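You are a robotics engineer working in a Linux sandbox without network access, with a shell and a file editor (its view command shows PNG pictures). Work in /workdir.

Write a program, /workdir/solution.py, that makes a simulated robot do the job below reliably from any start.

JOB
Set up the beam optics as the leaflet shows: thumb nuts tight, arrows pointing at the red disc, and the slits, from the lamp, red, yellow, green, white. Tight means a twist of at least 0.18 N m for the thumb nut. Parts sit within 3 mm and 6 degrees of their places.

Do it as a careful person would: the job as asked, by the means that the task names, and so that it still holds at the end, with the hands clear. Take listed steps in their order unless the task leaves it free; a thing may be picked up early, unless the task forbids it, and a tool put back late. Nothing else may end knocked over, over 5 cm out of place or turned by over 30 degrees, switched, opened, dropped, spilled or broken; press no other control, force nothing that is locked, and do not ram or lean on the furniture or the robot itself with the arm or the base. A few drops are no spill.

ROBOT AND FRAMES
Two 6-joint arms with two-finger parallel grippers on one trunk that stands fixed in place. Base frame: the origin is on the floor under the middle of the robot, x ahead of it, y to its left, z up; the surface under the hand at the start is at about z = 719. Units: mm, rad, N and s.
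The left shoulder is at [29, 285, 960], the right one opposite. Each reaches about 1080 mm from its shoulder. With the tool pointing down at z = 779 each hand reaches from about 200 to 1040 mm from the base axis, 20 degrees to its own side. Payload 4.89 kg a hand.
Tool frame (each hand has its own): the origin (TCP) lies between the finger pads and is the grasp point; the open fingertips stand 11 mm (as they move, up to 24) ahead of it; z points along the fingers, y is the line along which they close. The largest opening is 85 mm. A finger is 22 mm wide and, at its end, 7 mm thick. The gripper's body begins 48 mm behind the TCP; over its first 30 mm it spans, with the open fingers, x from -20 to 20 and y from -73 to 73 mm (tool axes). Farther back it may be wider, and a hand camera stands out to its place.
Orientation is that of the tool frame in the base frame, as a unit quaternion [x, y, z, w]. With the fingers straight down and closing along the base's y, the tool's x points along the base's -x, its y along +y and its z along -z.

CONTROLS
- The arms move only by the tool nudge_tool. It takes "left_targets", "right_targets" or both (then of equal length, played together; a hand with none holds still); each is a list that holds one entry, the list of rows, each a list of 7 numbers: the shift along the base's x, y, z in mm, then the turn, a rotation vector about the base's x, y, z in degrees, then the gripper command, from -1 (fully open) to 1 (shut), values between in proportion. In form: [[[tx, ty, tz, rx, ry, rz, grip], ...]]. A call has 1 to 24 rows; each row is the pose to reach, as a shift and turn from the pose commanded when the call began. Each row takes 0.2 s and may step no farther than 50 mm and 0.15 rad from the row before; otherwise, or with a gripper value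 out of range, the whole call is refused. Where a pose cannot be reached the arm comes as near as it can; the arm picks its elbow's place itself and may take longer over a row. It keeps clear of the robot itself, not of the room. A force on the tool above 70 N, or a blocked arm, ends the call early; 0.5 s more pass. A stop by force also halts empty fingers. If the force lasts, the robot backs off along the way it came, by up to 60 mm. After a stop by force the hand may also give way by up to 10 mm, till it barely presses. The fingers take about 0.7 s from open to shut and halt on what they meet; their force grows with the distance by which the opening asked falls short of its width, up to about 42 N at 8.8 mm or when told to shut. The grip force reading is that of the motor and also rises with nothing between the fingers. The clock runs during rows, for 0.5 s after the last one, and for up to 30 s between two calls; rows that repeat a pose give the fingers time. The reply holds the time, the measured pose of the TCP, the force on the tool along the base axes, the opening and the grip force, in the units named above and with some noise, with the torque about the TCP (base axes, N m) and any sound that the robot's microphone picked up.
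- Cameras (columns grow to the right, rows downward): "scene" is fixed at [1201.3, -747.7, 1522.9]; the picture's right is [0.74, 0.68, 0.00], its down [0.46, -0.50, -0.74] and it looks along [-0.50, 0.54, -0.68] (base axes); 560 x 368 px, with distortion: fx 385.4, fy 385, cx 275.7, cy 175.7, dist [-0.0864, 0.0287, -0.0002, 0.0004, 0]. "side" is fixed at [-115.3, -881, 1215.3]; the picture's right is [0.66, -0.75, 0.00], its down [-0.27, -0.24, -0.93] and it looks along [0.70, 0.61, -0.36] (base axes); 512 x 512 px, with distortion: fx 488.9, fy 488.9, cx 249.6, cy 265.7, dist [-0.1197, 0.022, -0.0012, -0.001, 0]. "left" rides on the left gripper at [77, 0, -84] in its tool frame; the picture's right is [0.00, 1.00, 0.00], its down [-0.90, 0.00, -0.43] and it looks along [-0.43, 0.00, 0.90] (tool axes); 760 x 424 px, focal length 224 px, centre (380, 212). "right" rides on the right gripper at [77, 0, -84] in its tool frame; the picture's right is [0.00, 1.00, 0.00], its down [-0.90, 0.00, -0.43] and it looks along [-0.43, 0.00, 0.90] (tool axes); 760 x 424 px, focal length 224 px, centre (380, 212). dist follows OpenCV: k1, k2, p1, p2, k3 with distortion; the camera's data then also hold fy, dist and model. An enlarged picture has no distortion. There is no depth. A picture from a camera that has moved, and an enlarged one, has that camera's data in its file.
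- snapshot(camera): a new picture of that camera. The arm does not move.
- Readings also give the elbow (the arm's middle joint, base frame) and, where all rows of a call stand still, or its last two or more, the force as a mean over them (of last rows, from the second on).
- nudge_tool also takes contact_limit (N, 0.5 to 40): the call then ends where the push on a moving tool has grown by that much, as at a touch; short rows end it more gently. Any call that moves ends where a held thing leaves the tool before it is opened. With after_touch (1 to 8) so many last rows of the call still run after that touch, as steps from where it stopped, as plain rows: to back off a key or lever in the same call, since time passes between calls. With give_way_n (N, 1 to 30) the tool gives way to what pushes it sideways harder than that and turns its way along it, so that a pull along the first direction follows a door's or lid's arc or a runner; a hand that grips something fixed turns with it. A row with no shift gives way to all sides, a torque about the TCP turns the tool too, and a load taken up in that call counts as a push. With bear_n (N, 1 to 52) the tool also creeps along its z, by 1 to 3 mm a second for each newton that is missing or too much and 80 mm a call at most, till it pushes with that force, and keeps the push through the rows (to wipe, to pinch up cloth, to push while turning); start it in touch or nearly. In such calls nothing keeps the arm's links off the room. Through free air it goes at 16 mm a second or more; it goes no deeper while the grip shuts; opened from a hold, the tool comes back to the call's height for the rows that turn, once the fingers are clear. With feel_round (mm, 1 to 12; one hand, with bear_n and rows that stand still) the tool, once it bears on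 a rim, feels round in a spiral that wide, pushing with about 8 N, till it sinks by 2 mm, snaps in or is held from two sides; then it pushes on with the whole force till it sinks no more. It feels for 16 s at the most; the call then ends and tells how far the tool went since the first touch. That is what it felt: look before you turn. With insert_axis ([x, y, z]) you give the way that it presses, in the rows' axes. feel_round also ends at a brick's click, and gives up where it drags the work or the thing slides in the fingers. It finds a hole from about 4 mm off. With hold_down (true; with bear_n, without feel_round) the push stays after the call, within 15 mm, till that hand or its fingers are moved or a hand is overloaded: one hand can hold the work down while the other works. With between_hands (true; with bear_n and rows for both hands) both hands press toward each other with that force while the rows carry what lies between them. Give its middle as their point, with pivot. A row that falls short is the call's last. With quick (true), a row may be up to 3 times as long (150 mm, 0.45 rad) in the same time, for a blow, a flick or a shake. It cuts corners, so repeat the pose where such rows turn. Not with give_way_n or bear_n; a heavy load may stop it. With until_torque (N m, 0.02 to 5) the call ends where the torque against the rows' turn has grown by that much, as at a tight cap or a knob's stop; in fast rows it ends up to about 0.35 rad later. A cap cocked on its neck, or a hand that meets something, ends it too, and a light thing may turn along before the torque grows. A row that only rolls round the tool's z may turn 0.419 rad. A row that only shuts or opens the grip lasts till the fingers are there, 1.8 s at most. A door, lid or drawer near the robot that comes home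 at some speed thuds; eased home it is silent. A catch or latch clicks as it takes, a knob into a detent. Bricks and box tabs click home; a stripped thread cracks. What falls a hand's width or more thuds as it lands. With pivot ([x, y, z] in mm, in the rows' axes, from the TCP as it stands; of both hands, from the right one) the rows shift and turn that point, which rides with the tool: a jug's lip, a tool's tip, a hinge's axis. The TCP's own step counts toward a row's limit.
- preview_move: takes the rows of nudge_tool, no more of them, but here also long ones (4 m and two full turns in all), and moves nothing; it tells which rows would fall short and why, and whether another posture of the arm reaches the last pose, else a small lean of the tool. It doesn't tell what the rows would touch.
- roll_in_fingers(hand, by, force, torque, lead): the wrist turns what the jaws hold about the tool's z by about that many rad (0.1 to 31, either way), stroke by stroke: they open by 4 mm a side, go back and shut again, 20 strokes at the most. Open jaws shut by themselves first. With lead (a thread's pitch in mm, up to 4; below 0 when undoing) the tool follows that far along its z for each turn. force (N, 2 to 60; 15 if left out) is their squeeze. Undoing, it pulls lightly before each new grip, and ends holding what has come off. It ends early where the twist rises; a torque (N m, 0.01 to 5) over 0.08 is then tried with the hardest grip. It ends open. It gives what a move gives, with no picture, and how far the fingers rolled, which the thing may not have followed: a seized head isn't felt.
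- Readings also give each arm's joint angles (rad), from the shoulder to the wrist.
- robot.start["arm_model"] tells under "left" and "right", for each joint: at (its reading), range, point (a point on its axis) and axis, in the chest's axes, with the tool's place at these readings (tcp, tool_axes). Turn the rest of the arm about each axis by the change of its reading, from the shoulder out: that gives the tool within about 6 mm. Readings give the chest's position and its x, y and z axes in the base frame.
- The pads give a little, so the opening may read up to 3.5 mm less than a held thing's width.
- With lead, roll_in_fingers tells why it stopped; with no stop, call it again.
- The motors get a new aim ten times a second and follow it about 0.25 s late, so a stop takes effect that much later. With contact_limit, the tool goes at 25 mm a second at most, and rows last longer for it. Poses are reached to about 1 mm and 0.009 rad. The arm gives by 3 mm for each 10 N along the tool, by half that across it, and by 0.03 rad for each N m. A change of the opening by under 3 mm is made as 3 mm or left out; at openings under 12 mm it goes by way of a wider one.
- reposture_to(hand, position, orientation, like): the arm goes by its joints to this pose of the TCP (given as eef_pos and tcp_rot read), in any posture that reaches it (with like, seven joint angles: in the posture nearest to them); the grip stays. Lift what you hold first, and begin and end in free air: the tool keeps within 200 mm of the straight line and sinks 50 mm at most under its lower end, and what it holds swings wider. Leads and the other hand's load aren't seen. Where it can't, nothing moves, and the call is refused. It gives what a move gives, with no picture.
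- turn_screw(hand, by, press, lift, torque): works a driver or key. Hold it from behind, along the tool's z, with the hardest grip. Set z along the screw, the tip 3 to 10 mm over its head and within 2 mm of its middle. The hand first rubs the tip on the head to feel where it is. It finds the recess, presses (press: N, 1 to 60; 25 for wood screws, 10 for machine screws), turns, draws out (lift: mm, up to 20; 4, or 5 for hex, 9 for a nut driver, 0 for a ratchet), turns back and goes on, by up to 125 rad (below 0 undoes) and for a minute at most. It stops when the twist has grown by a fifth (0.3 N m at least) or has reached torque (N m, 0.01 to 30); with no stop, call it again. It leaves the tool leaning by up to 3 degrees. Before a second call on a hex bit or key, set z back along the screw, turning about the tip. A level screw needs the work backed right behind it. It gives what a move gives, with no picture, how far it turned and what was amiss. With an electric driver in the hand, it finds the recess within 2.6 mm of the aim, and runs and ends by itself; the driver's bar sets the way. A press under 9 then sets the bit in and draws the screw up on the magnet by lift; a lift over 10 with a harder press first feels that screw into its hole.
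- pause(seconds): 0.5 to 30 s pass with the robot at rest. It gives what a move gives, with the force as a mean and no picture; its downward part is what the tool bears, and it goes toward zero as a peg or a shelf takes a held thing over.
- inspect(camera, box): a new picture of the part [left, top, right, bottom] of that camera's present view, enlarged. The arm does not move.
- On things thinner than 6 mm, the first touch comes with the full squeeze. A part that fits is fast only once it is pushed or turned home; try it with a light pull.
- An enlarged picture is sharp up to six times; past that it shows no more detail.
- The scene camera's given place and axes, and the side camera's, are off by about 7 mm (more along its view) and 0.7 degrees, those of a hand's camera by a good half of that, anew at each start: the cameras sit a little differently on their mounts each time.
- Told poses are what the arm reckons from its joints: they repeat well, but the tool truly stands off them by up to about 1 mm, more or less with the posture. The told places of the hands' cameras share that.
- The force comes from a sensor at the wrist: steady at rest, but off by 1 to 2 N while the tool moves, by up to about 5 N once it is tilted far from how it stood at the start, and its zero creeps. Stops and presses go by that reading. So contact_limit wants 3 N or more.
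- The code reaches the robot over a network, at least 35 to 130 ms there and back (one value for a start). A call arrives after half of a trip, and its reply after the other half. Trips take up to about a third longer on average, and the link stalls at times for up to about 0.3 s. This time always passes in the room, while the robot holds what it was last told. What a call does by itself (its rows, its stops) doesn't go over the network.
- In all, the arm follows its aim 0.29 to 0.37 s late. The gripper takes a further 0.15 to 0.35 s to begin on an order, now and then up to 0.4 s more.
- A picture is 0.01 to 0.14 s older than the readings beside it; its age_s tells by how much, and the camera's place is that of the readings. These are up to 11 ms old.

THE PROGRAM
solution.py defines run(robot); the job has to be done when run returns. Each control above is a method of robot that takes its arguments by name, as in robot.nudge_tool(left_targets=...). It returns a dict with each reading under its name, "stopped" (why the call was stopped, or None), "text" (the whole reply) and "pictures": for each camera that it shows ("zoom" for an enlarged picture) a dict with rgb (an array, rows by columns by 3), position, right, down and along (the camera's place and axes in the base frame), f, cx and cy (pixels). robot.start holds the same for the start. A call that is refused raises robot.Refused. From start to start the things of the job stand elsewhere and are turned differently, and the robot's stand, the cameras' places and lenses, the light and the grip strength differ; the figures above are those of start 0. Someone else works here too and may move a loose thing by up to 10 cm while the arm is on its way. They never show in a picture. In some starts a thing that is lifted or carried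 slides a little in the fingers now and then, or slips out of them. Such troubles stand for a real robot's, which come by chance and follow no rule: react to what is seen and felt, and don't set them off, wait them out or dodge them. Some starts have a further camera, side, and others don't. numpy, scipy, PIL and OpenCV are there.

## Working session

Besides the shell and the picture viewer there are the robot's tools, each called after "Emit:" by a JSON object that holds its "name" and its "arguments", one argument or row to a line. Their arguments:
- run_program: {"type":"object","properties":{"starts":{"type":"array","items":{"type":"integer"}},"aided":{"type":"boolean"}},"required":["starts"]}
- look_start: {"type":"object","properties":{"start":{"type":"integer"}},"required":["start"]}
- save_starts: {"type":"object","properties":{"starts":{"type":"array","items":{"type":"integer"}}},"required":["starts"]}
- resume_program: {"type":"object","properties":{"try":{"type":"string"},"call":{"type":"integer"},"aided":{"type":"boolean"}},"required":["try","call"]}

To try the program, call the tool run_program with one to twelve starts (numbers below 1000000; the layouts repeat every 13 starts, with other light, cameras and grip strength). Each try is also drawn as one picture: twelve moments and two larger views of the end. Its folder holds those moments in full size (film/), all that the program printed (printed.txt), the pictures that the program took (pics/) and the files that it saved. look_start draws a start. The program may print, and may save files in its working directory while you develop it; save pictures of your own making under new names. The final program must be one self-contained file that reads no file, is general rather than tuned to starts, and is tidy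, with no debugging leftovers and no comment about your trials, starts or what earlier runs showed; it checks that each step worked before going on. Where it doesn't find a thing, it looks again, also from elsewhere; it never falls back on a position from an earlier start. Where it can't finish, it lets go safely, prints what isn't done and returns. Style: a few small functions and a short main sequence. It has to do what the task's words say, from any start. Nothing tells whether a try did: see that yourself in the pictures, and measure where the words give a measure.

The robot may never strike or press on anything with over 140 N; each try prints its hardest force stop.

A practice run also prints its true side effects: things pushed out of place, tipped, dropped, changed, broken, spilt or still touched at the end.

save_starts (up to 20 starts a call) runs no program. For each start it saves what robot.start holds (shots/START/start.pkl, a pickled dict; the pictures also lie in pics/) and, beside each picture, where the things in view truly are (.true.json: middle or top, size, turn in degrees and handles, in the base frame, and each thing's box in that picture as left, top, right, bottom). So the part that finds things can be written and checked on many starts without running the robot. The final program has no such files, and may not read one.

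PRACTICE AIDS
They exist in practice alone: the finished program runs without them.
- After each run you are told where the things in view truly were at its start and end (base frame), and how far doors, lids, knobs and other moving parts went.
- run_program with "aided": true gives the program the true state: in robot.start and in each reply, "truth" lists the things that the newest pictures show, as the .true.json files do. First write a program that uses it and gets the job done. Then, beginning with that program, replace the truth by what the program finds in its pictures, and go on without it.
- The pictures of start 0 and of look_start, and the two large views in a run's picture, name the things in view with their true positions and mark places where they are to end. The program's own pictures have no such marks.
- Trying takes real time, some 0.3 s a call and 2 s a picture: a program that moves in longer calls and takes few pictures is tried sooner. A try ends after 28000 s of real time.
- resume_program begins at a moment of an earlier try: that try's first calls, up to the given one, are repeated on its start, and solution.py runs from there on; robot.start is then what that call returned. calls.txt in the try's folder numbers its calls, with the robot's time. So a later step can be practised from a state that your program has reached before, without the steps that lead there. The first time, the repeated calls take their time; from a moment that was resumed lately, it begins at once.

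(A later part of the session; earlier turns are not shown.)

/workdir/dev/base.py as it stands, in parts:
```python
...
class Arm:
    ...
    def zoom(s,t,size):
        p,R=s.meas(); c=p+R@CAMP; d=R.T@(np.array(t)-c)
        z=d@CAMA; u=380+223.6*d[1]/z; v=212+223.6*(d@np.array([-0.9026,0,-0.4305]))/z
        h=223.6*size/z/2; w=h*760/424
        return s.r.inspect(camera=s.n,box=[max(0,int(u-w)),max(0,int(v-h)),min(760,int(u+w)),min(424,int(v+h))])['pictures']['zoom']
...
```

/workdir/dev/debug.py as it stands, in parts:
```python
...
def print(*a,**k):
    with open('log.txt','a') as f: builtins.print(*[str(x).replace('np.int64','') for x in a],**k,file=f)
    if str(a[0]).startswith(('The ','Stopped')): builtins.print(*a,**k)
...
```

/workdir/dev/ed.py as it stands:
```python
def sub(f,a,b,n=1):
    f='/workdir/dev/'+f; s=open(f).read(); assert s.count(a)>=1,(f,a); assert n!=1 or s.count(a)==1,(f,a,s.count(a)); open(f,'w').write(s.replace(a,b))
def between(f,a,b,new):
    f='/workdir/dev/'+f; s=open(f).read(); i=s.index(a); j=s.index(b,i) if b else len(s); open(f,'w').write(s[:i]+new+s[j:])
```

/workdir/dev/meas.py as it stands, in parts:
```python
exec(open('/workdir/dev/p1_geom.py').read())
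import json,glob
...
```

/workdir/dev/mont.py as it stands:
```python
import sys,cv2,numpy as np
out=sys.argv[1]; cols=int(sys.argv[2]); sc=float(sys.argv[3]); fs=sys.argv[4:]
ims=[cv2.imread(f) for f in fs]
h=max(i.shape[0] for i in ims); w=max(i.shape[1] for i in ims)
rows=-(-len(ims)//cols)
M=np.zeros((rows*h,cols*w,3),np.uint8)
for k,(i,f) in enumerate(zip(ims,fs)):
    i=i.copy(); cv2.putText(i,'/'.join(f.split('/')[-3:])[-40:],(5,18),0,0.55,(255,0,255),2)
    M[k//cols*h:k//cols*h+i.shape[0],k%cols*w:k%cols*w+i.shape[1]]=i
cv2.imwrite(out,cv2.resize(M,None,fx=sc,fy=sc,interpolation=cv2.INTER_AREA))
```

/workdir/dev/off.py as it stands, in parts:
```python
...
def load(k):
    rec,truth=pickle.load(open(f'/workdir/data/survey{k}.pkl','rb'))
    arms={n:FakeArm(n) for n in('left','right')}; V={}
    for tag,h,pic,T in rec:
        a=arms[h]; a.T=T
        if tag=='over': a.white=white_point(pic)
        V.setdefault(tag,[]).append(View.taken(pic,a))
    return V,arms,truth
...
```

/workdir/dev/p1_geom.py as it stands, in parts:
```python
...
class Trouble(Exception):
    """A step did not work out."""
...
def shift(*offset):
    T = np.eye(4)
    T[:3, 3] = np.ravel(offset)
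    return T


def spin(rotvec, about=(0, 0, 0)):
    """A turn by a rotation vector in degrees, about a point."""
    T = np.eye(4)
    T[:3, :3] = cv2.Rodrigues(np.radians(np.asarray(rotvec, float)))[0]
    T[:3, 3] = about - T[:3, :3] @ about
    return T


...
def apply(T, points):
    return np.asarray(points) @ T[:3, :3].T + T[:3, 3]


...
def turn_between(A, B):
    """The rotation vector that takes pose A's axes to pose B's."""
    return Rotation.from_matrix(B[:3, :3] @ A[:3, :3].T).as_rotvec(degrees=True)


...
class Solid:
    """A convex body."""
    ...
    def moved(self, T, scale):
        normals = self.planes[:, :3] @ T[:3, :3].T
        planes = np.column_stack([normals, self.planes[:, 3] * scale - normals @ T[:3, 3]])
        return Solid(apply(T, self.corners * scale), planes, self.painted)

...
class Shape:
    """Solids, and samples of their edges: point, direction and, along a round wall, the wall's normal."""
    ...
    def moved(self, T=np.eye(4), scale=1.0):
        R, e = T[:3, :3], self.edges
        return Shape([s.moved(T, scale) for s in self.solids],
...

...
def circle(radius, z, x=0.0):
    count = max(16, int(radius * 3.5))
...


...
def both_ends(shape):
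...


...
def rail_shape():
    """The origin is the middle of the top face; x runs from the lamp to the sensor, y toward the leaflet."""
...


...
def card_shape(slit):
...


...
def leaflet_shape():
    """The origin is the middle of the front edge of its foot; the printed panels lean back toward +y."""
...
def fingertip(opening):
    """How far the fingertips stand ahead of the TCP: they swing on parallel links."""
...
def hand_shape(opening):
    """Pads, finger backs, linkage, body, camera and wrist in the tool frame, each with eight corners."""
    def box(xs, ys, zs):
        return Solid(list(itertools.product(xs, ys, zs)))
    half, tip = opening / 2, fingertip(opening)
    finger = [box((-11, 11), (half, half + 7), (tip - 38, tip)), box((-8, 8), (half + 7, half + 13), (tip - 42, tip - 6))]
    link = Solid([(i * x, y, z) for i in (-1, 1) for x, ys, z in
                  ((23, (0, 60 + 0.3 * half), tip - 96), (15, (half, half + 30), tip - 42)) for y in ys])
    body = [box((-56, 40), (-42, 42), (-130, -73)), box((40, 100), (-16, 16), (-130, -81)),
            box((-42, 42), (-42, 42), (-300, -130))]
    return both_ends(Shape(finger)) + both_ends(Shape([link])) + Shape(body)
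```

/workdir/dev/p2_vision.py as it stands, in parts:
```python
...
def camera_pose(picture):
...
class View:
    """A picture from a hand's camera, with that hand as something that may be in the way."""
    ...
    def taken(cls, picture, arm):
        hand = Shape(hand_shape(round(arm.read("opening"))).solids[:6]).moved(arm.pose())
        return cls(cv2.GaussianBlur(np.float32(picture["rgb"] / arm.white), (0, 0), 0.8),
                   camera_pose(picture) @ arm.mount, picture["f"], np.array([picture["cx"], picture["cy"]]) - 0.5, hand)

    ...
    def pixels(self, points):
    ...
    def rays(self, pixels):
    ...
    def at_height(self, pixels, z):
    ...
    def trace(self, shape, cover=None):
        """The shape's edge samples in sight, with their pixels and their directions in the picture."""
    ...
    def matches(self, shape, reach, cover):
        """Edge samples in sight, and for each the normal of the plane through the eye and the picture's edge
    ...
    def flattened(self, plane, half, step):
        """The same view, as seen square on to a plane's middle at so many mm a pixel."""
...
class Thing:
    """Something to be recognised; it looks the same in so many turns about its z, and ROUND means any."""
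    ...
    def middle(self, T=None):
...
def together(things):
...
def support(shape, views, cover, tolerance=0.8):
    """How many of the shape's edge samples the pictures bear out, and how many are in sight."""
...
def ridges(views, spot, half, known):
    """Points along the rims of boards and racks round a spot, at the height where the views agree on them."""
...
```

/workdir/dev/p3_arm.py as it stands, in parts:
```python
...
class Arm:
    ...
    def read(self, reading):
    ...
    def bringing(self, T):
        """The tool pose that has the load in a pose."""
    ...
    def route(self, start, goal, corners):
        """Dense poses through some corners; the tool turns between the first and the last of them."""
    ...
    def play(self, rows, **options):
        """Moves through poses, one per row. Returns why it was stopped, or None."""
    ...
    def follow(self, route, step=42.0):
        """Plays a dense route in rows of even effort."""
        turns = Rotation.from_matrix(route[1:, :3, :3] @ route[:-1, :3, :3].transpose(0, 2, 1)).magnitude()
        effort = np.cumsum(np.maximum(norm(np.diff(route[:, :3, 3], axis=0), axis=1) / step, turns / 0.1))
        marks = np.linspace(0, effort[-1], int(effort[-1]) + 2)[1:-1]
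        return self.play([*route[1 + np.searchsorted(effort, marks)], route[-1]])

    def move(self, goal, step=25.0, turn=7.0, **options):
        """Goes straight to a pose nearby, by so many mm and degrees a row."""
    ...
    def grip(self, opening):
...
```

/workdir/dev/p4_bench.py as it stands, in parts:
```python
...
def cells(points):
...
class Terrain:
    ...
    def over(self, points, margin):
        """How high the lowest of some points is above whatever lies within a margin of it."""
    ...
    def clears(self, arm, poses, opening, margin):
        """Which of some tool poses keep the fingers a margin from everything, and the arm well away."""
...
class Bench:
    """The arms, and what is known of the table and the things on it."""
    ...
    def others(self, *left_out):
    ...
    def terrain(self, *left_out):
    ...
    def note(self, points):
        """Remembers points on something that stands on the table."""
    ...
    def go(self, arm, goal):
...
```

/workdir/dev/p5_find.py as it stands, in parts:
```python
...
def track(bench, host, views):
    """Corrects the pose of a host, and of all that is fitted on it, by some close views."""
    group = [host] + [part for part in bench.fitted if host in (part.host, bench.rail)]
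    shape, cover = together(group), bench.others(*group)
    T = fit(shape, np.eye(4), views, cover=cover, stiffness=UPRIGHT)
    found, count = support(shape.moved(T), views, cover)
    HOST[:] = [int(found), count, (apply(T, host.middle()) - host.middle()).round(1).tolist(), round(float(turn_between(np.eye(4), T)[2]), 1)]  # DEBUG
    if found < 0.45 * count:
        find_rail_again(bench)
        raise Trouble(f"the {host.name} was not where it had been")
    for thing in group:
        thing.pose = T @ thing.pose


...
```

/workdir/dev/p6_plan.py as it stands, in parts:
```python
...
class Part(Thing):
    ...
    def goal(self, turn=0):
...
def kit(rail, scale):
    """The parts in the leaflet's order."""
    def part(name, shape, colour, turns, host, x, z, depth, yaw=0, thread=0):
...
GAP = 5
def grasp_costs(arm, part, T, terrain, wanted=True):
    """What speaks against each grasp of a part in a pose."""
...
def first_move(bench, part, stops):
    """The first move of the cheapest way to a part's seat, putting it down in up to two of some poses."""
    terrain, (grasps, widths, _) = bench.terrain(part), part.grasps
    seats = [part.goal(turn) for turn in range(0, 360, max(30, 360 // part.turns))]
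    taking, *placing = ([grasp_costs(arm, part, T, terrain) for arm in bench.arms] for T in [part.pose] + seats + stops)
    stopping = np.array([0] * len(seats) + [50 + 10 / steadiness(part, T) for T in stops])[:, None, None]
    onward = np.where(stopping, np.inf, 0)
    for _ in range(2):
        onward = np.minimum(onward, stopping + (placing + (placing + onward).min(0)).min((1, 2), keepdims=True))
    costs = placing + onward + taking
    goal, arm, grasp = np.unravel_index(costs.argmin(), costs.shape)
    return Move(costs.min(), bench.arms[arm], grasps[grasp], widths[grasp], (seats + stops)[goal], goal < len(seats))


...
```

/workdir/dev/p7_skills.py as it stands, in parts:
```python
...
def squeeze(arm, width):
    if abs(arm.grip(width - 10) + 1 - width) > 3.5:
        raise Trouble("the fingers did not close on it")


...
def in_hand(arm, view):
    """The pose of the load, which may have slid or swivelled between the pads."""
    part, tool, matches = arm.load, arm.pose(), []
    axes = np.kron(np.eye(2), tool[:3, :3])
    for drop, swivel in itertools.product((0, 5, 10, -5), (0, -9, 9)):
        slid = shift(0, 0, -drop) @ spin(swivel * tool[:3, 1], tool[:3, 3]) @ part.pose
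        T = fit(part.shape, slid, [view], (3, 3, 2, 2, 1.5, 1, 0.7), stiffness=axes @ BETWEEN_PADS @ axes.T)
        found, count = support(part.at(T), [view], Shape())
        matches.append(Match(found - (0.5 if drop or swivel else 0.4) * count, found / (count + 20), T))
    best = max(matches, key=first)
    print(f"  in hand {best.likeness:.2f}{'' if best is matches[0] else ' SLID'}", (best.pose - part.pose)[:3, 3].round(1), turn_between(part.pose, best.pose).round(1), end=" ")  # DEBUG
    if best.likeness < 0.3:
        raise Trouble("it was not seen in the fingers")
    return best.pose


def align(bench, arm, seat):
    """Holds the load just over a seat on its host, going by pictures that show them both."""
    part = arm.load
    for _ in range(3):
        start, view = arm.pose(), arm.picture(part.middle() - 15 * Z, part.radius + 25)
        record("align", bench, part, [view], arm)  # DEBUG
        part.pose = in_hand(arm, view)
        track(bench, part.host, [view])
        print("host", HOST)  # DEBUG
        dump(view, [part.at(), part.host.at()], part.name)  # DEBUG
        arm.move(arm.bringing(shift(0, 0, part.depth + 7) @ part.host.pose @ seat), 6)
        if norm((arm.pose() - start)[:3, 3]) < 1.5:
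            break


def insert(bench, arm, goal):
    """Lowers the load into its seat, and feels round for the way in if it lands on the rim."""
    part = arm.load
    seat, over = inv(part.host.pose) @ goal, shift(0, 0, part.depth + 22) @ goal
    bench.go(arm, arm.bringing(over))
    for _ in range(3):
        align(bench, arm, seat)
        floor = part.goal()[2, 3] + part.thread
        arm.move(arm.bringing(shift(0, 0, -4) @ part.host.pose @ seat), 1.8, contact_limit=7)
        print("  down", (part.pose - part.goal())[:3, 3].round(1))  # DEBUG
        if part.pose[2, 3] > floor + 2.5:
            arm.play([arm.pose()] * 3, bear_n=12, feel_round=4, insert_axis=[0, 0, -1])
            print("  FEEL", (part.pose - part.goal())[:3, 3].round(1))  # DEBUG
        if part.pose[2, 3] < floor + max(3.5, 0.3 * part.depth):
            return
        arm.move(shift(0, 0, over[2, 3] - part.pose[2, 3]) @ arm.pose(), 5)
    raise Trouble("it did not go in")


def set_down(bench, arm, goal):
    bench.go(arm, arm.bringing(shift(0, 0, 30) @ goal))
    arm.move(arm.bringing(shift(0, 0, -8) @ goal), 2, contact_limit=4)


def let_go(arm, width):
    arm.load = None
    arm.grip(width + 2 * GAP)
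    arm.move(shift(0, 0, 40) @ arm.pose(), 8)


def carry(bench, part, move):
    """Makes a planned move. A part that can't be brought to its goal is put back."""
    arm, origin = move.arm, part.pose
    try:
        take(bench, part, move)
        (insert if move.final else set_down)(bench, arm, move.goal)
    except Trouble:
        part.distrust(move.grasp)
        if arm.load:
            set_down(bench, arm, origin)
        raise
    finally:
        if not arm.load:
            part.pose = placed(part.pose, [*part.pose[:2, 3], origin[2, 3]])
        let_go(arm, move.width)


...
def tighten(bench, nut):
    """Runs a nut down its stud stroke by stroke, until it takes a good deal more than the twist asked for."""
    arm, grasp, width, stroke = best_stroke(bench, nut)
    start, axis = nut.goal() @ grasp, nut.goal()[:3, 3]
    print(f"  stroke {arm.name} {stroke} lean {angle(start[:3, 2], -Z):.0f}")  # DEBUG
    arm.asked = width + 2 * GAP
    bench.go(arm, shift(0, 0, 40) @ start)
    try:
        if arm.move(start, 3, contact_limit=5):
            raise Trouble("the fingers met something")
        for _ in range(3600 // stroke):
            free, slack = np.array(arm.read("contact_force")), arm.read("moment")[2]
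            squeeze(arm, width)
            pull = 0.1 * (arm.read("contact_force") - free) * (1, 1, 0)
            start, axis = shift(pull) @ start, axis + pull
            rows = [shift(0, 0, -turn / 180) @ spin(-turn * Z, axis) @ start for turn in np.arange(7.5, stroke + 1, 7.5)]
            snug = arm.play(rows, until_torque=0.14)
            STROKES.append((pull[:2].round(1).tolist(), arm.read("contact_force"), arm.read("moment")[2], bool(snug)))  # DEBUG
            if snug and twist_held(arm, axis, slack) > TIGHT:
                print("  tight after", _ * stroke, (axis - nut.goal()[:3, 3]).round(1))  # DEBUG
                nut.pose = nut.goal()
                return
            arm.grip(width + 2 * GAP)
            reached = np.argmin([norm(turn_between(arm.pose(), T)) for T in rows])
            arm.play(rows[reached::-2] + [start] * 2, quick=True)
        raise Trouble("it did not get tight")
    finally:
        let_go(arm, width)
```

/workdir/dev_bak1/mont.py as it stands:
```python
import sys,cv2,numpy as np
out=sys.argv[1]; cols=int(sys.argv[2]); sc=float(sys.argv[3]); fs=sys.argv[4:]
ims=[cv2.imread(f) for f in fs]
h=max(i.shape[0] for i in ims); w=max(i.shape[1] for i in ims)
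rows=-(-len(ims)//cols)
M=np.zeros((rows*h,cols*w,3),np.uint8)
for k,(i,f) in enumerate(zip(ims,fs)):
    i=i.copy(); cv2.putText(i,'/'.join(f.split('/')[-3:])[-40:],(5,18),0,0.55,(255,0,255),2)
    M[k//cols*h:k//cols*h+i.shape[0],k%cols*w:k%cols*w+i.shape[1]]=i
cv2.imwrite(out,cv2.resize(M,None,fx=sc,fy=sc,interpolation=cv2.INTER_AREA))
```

View /tmp/m.png

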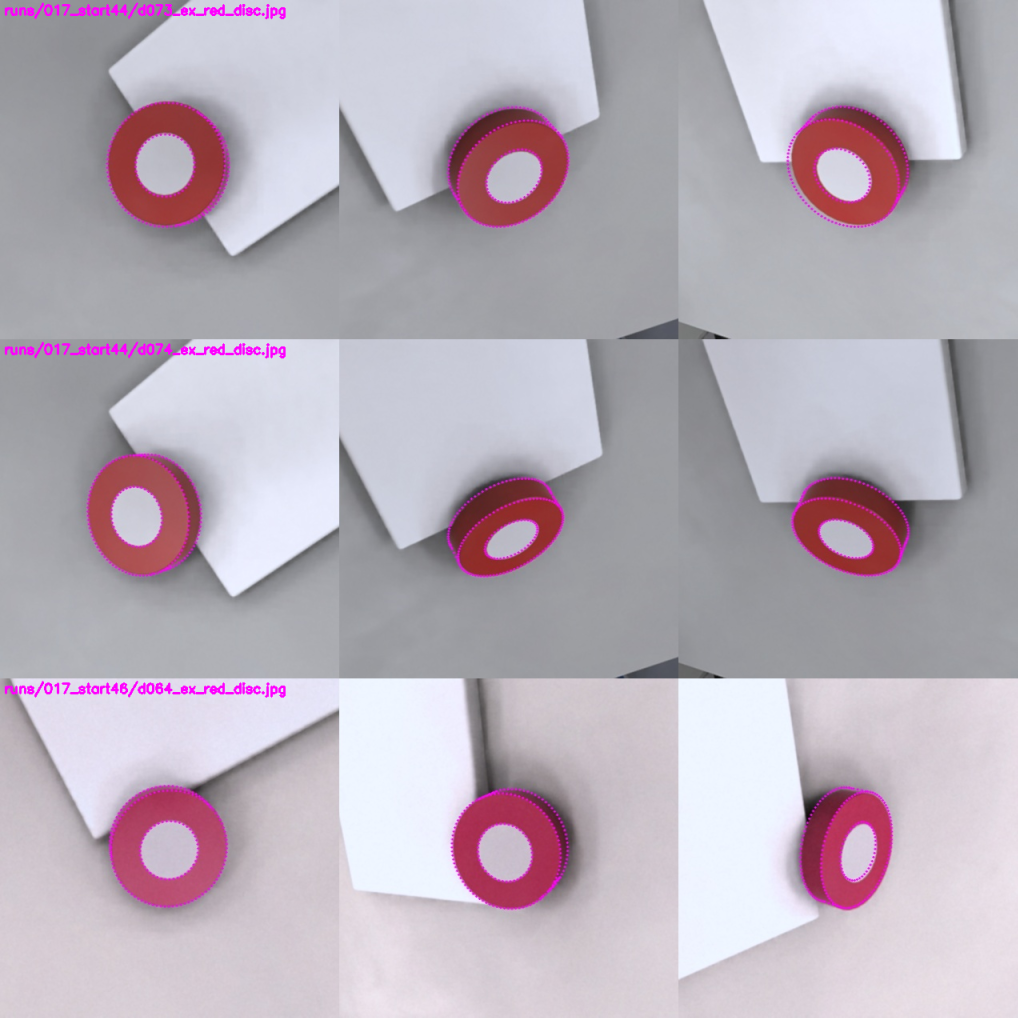

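```bash
cd /workdir && R=runs/017_start45; python dev/mont.py /tmp/m.png 3 0.66 $R/d034* $R/d035* $R/d037* $R/d039* runs/017_start46/d004* runs/017_start50/d007*; cat > dev/rec.py <<'E'
"""offline access to a run's records"""
import glob,json,pickle,sys,time
for _f in sorted(glob.glob('/workdir/dev/p[0-9]_*.py')):
    exec(compile(''.join(l if '# DEBUG' not in l else '\n' for l in open(_f)),_f,'exec'))
np.set_printoptions(precision=2,suppress=True,linewidth=200); cv2.setNumThreads(1)
class FR:
    Refused=KeyError
    start=pickle.load(open(sorted(glob.glob('/workdir/shots/*/start.pkl'))[0],'rb'))
class Run:
    def __init__(s,tag):
        s.dir=glob.glob(f'/workdir/runs/{tag}')[0]; s.st=pickle.load(open(s.dir+'/state.pkl','rb')); s.recs,s.calls=pickle.load(open(s.dir+'/records.pkl','rb'))
        b=s.bench=Bench(FR); b.scale,b.level=s.st['scale'],s.st['level']
        b.rail=Thing('rail',rail_shape().moved(scale=b.scale),'dark',2,s.st['rail']); s.parts={p.name:p for p in kit(b.rail,b.scale)}
        b.things=[b.rail,Thing('leaflet',leaflet_shape().moved(scale=b.scale),'white'),Thing('spare card',card_shape(1).moved(scale=b.scale),'purple',2),*s.parts.values()]
        for a,m,w in zip(b.arms,s.st['mounts'],s.st['white']): a.mount,a.white=m,w
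        s.pics=[(f[:-5],json.load(open(f))) for f in sorted(glob.glob(s.dir+'/pics/*zoom.json'),key=lambda f:int(f.split('/')[-1].split('_')[0]))]
    def view(s,v,call):
        pose,f,c,hand=v; n=sum(k[0]=='inspect' for k in s.calls[:call])
        _,name,a=min(((abs(camera_pose(j)@a.mount-pose).max(),name,a) for name,j in s.pics[max(0,n-4):n][::-1] for a in s.bench.arms),key=first)
        assert _<.3,_
        return View(cv2.GaussianBlur(np.float32(cv2.imread(name+'.png')[:,:,::-1]/a.white),(0,0),.8),pose,f,c,Shape([Solid(h) for h in hand]))
    def at(s,r):
        if isinstance(r,int): r=[x for x in s.recs if x['d']==r][-1]
        for t in s.bench.things: t.pose=r['poses'][t.name]
        s.bench.fitted=[s.parts[n] for n in r['fitted']]; s.r=r
        return s.bench,s.parts[r['part']],[s.view(v,r['call']) for v in r['views']]
def draw(v,shapes,cover=Shape()):
    im=np.uint8(np.clip(v.image[:,:,::-1],0,255)).copy()
    for sh,col in zip(shapes,[(255,0,255),(0,255,0),(0,255,255)]*9):
        for p in v.trace(sh,cover)[1]: cv2.circle(im,tuple((p*16).astype(int)),14,col,-1,cv2.LINE_AA,4)
    return im
def drawsup(v,shape,cover):
    im=np.uint8(np.clip(v.image[:,:,::-1],0,255)).copy(); P,N=v.matches(shape,.8,cover); ok=N.any(1)&(abs(((P-v.eye)*N).sum(1))<.8)
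    for p,o in zip(v.pixels(P),ok): cv2.circle(im,tuple((p*16).astype(int)),18,(0,255,0) if o else (255,0,255),-1,cv2.LINE_AA,4)
    return im
def mont(ims,cols,out='/tmp/m.png',sc=1):
    h=max(i.shape[0] for i in ims); w=max(i.shape[1] for i in ims); M=np.zeros((-(-len(ims)//cols)*h,cols*w,3),np.uint8)
    for k,i in enumerate(ims): M[k//cols*h:][:i.shape[0],k%cols*w:k%cols*w+i.shape[1]]=i if i.ndim==3 else i[...,None]
    cv2.imwrite(out,cv2.resize(M,None,fx=sc,fy=sc,interpolation=cv2.INTER_AREA))
def relief(b,part,views):
    spot=np.append(part.middle()[:2],b.level); b.relief[:]=0; b.note(ridges(views,spot,part.radius+50,b.others()))
    flat=views[0].flattened(shift(spot+10*Z),90,.5); g=flat.at_height(np.indices(flat.image.shape[:2]).T,b.level+10); h=b.terrain(part).heights[cells(g)]-b.level
    im=draw(flat,[part.at()]); col=cv2.applyColorMap(np.uint8(np.clip(h*8,0,255)),cv2.COLORMAP_JET); im[h>1]=col[h>1]; return im,h
E
cat > /tmp/a.py <<'E'
exec(open('/workdir/dev/rec.py').read())
ims=[]
for tag,d in (('017_start46',64),('017_start44',73),('017_start44',74)):
    R=Run(tag); b,p,v=R.at(d); im,h=relief(b,p,v); ims.append(im); print(np.unique(h.round(),return_counts=True))
    for a in b.arms: print(grasp_costs(a,p,p.pose,b.terrain(p)).min())
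    b.relief[:]=0; print(grasp_costs(b.arms[0],p,p.pose,b.terrain(p)).min())
R=Run('017_start46')
for r in [r for r in R.recs if r['kind']=='align'][0:5:4]:
    b,p,v=R.at(r); g=[b.rail]+b.fitted; ims.append(drawsup(v[0],together(g),b.others(*g))[:,150:610])
mont(ims,3,'/tmp/m2.png')
E
python /tmp/a.py
```

```text
(array([ 0.,  9., 10., 11.]), array([127361,   1168,    272,   1520]))
29.678003052751546
inf
24.51054582421553
(array([-0.,  7.,  9., 10., 11.]), array([128145,    240,    976,    864,     96]))
37.289675897476215
inf
37.289675897476215
(array([-0., 10.]), array([127073,   3248]))
39.78298139348212
inf
37.55885145516191
```

View /tmp/m.png

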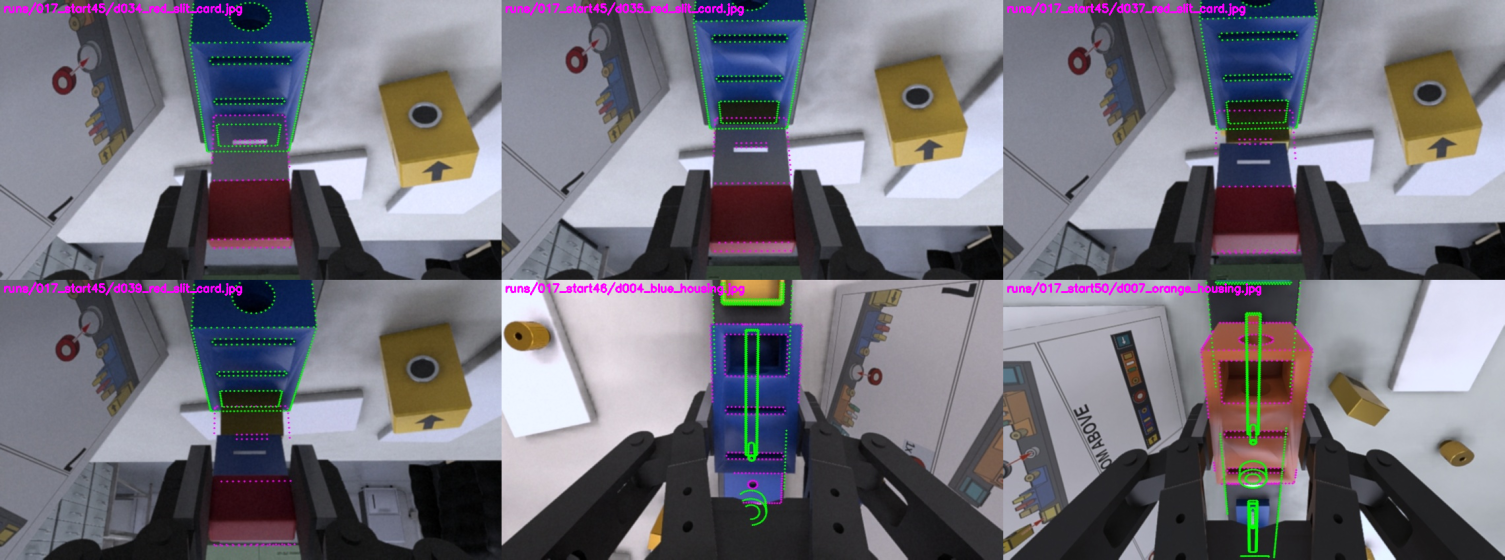

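View /tmp/m2.png

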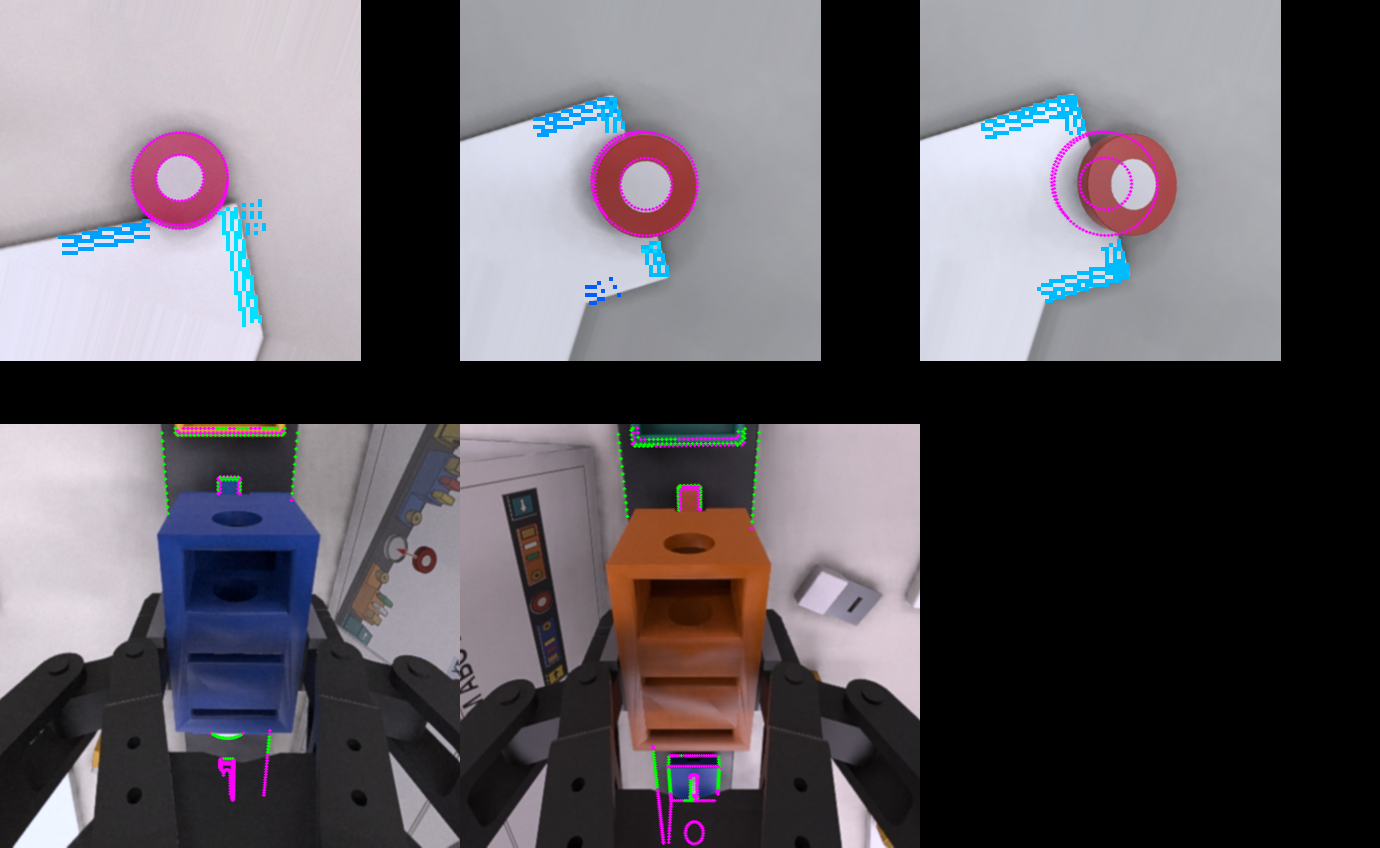

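```bash
cd /workdir && cat > /tmp/a.py <<'E'
exec(open('/workdir/dev/rec.py').read())
R=Run('017_start46'); b,p,v=R.at(64)
for lift in (0,2): print('seat',lift,grasp_costs(b.arms[0],p,shift(0,0,lift)@p.goal(),b.terrain(p)).min())
for r,row in zip([r for r in R.recs if r['kind']=='align'][0:5:4],(330,367)):
    b,p,v=R.at(r); d=v[0].rays(np.array([380.,row]))@r['tool'][:3,:3]; e=apply(inv(r['tool']),v[0].eye); print(e,d,[ (e+d*(z-e[2])/d[2])[0].round(1) for z in (-48,-60,-73)])
E
python /tmp/a.py; python - <<'E'
exec(open('/workdir/dev/ed.py').read())
f='p7_skills.py'
between(f,'            free, slack = np','            STROKES','''            slack = arm.read("moment")[2]
            squeeze(arm, width)
            rows = [shift(0, 0, -turn / 240) @ spin(-turn * Z, axis) @ start for turn in np.arange(7.5, stroke + 1, 7.5)]
            snug = arm.play(rows, until_torque=0.14)
''')
sub(f,'STROKES.append((pull[:2].round(1).tolist(), ','STROKES.append(((axis - nut.goal()[:3, 3])[:2].round(1).tolist(), ')
between(f,'''            arm.grip(width + 2 * GAP)
            reached''','        raise Trouble("it did not get tight")','''            strained = np.array(arm.read("contact_force"))
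            arm.grip(width + 2 * GAP)
            toward_stud = 0.06 * (strained - arm.read("contact_force")) * (1, 1, 0)
            start, axis = shift(toward_stud) @ start, axis + toward_stud
            reached = np.argmin([norm(turn_between(arm.pose(), T)) for T in rows])
            arm.play(rows[reached::-2] + [start] * 2, quick=True)
''')
sub(f,'''    for drop, swivel in itertools.product((0, 5, 10, -5), (0, -9, 9)):
        slid = shift(0, 0, -drop) @ spin(swivel * tool[:3, 1], tool[:3, 3]) @ part.pose
''','''    pinch = apply(tool, (fingertip(arm.read("opening")) - 6) * Z)
    for drop, swivel in itertools.product((0, 5, 10, -5), sorted(range(-42, 43, 7), key=abs)):
        slid = shift(0, 0, -drop) @ spin(swivel * tool[:3, 1], pinch) @ part.pose
''')
between(f,'        floor = part.goal()','        arm.move(shift(0, 0, over[2, 3]','''        entered = part.goal()[2, 3] + max(part.thread + 3.2, part.depth - 8)
        arm.move(arm.bringing(shift(0, 0, -6) @ part.host.pose @ seat), 1.8, contact_limit=6)
        print("  down", (part.pose - part.goal())[:3, 3].round(1))  # DEBUG
        if part.pose[2, 3] > entered:
            arm.play([arm.pose()] * 3, bear_n=9, feel_round=4, insert_axis=[0, 0, -1])
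            print("  FEEL", (part.pose - part.goal())[:3, 3].round(1))  # DEBUG
        if part.pose[2, 3] < entered + 1:
            return
''')
sub(f,'shift(0, 0, part.depth + 7) @ part.host.pose @ seat','shift(0, 0, part.depth + 5) @ part.host.pose @ seat')
sub(f,'part.depth + 22','part.depth + 20')
sub('p6_plan.py','seats = [part.goal(turn) for','seats = [shift(0, 0, 2) @ part.goal(turn) for')
sub('p3_arm.py','route[-1]])','route[-1], route[-1]])')
E
cat > /tmp/b.py <<'E'
exec(open('/workdir/dev/rec.py').read())
R=Run('017_start45'); ims=[]
for d in (33,34,35,36,37,39):
    b,p,v=R.at(d); a=b.arms[0]; a.load=p; a.pose=lambda:R.r['tool']; a.read=lambda k:29
    if d==35: hold=inv(R.r['tool'])@p.pose
    if d>35: p.pose=R.r['tool']@hold
    t=time.time(); T=in_hand(a,v[0]); print(d,p.middle(T)-p.middle(),turn_between(p.pose,T),support(p.at(T),v,Shape()),time.time()-t); ims.append(draw(v[0],[p.at(T)])[:,200:560])
mont(ims,6,sc=.7)
E
python /tmp/b.py
```

```text
seat 0 inf
seat 2 28.91653736919455
[ 72.56  -3.36 -88.76] [-0.85  0.02  0.53] [np.float64(7.9), np.float64(26.9), np.float64(47.5)]
[ 80.81   1.86 -83.82] [-0.89 -0.01  0.45] [np.float64(9.2), np.float64(33.2), np.float64(59.2)]
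33 [ 0.52 -0.32 -0.6 ] [-0.84  0.02 -0.  ] (np.int64(89), 94) 0.38971948623657227
34 [ 0.06 -0.1  -0.03] [-0.85  0.04 -0.  ] (np.int64(88), 94) 0.4007706642150879
35 [0.49 1.78 1.59] [ 5.51 -0.29  0.03] (np.int64(86), 92) 0.3963155746459961
36 [0.47 1.82 1.78] [ 5.53 -0.23  0.03] (np.int64(87), 92) 0.40694737434387207
37 [0.72 5.26 5.04] [21.36 -1.34 -0.07] (np.int64(87), 92) 0.40391016006469727
39 [ 0.83  4.54 10.61] [26.18 -1.31  0.09] (np.int64(83), 87) 0.3931868076324463
```

View /tmp/m.png

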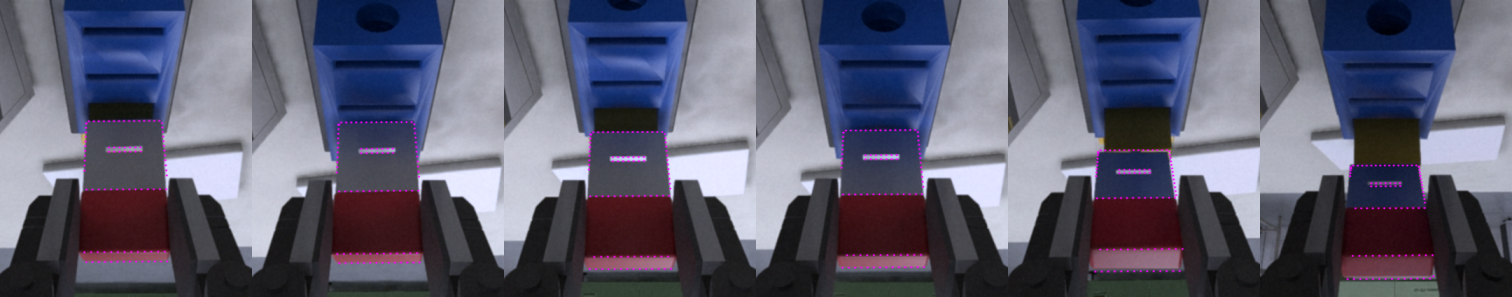

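```bash
cd /workdir && python - <<'E'
exec(open('/workdir/dev/ed.py').read())
f='p1_geom.py'
between(f,'    body = [','    return both_ends(Shape(finger))','''    body = [box((-20, 20), (-40, 40), (-78, -48)), box((-56, 40), (-42, 42), (-130, -73)),
            box((40, 100), (-16, 16), (-130, -81)), box((-42, 42), (-42, 42), (-300, -130))]
''')
sub(f,'linkage, body, camera','linkage, palm, body, camera')
sub('p2_vision.py','.solids[:6]','.solids[:7]')
sub('p5_find.py','found < 0.45 * count','found < 0.35 * count')
f='p7_skills.py'
sub(f,'''        arm.move(arm.bringing(shift(0, 0, part.depth + 5) @ part.host.pose @ seat), 6)
''','''        over = arm.bringing(shift(0, 0, part.depth + 5) @ part.host.pose @ seat)
        if not bench.terrain(part).clears(arm, shift(0, 0, -10) @ over[None], arm.read("opening"), 0):
            raise Trouble("it has turned too far in the fingers")
        arm.move(over, 6)
''')
between(f,'def set_down','def let_go','''def set_down(bench, arm, tool):
    bench.go(arm, shift(0, 0, 35) @ tool)
    arm.move(shift(0, 0, -8) @ tool, 2, contact_limit=4)


''')
sub(f,'''        (insert if move.final else set_down)(bench, arm, move.goal)
''','''        if move.final:
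            insert(bench, arm, move.goal)
        else:
            set_down(bench, arm, move.goal @ move.grasp)
''')
sub(f,'set_down(bench, arm, origin)','set_down(bench, arm, origin @ move.grasp)')
sub(f,'''        raise Trouble("the fingers did not close on it")''','''        print("  opening", arm.read("opening"), "for", round(width, 1))  # DEBUG
        raise Trouble("the fingers did not close on it")''')
E
dev/build.sh dev/debug.py; cat > /tmp/b.py <<'E'
exec(open('/workdir/dev/rec.py').read())
R=Run('017_start45')
b,p,v=R.at(34); a=b.arms[0]; a.load=p; a.pose=lambda:R.r['tool']; a.read=lambda k:29
print(not b.terrain(p).clears(a, shift(0, 0, -10) @ a.pose()[None], 29.2, 0))
E
python /tmp/b.py
```

```text
1489 solution.py
False
```

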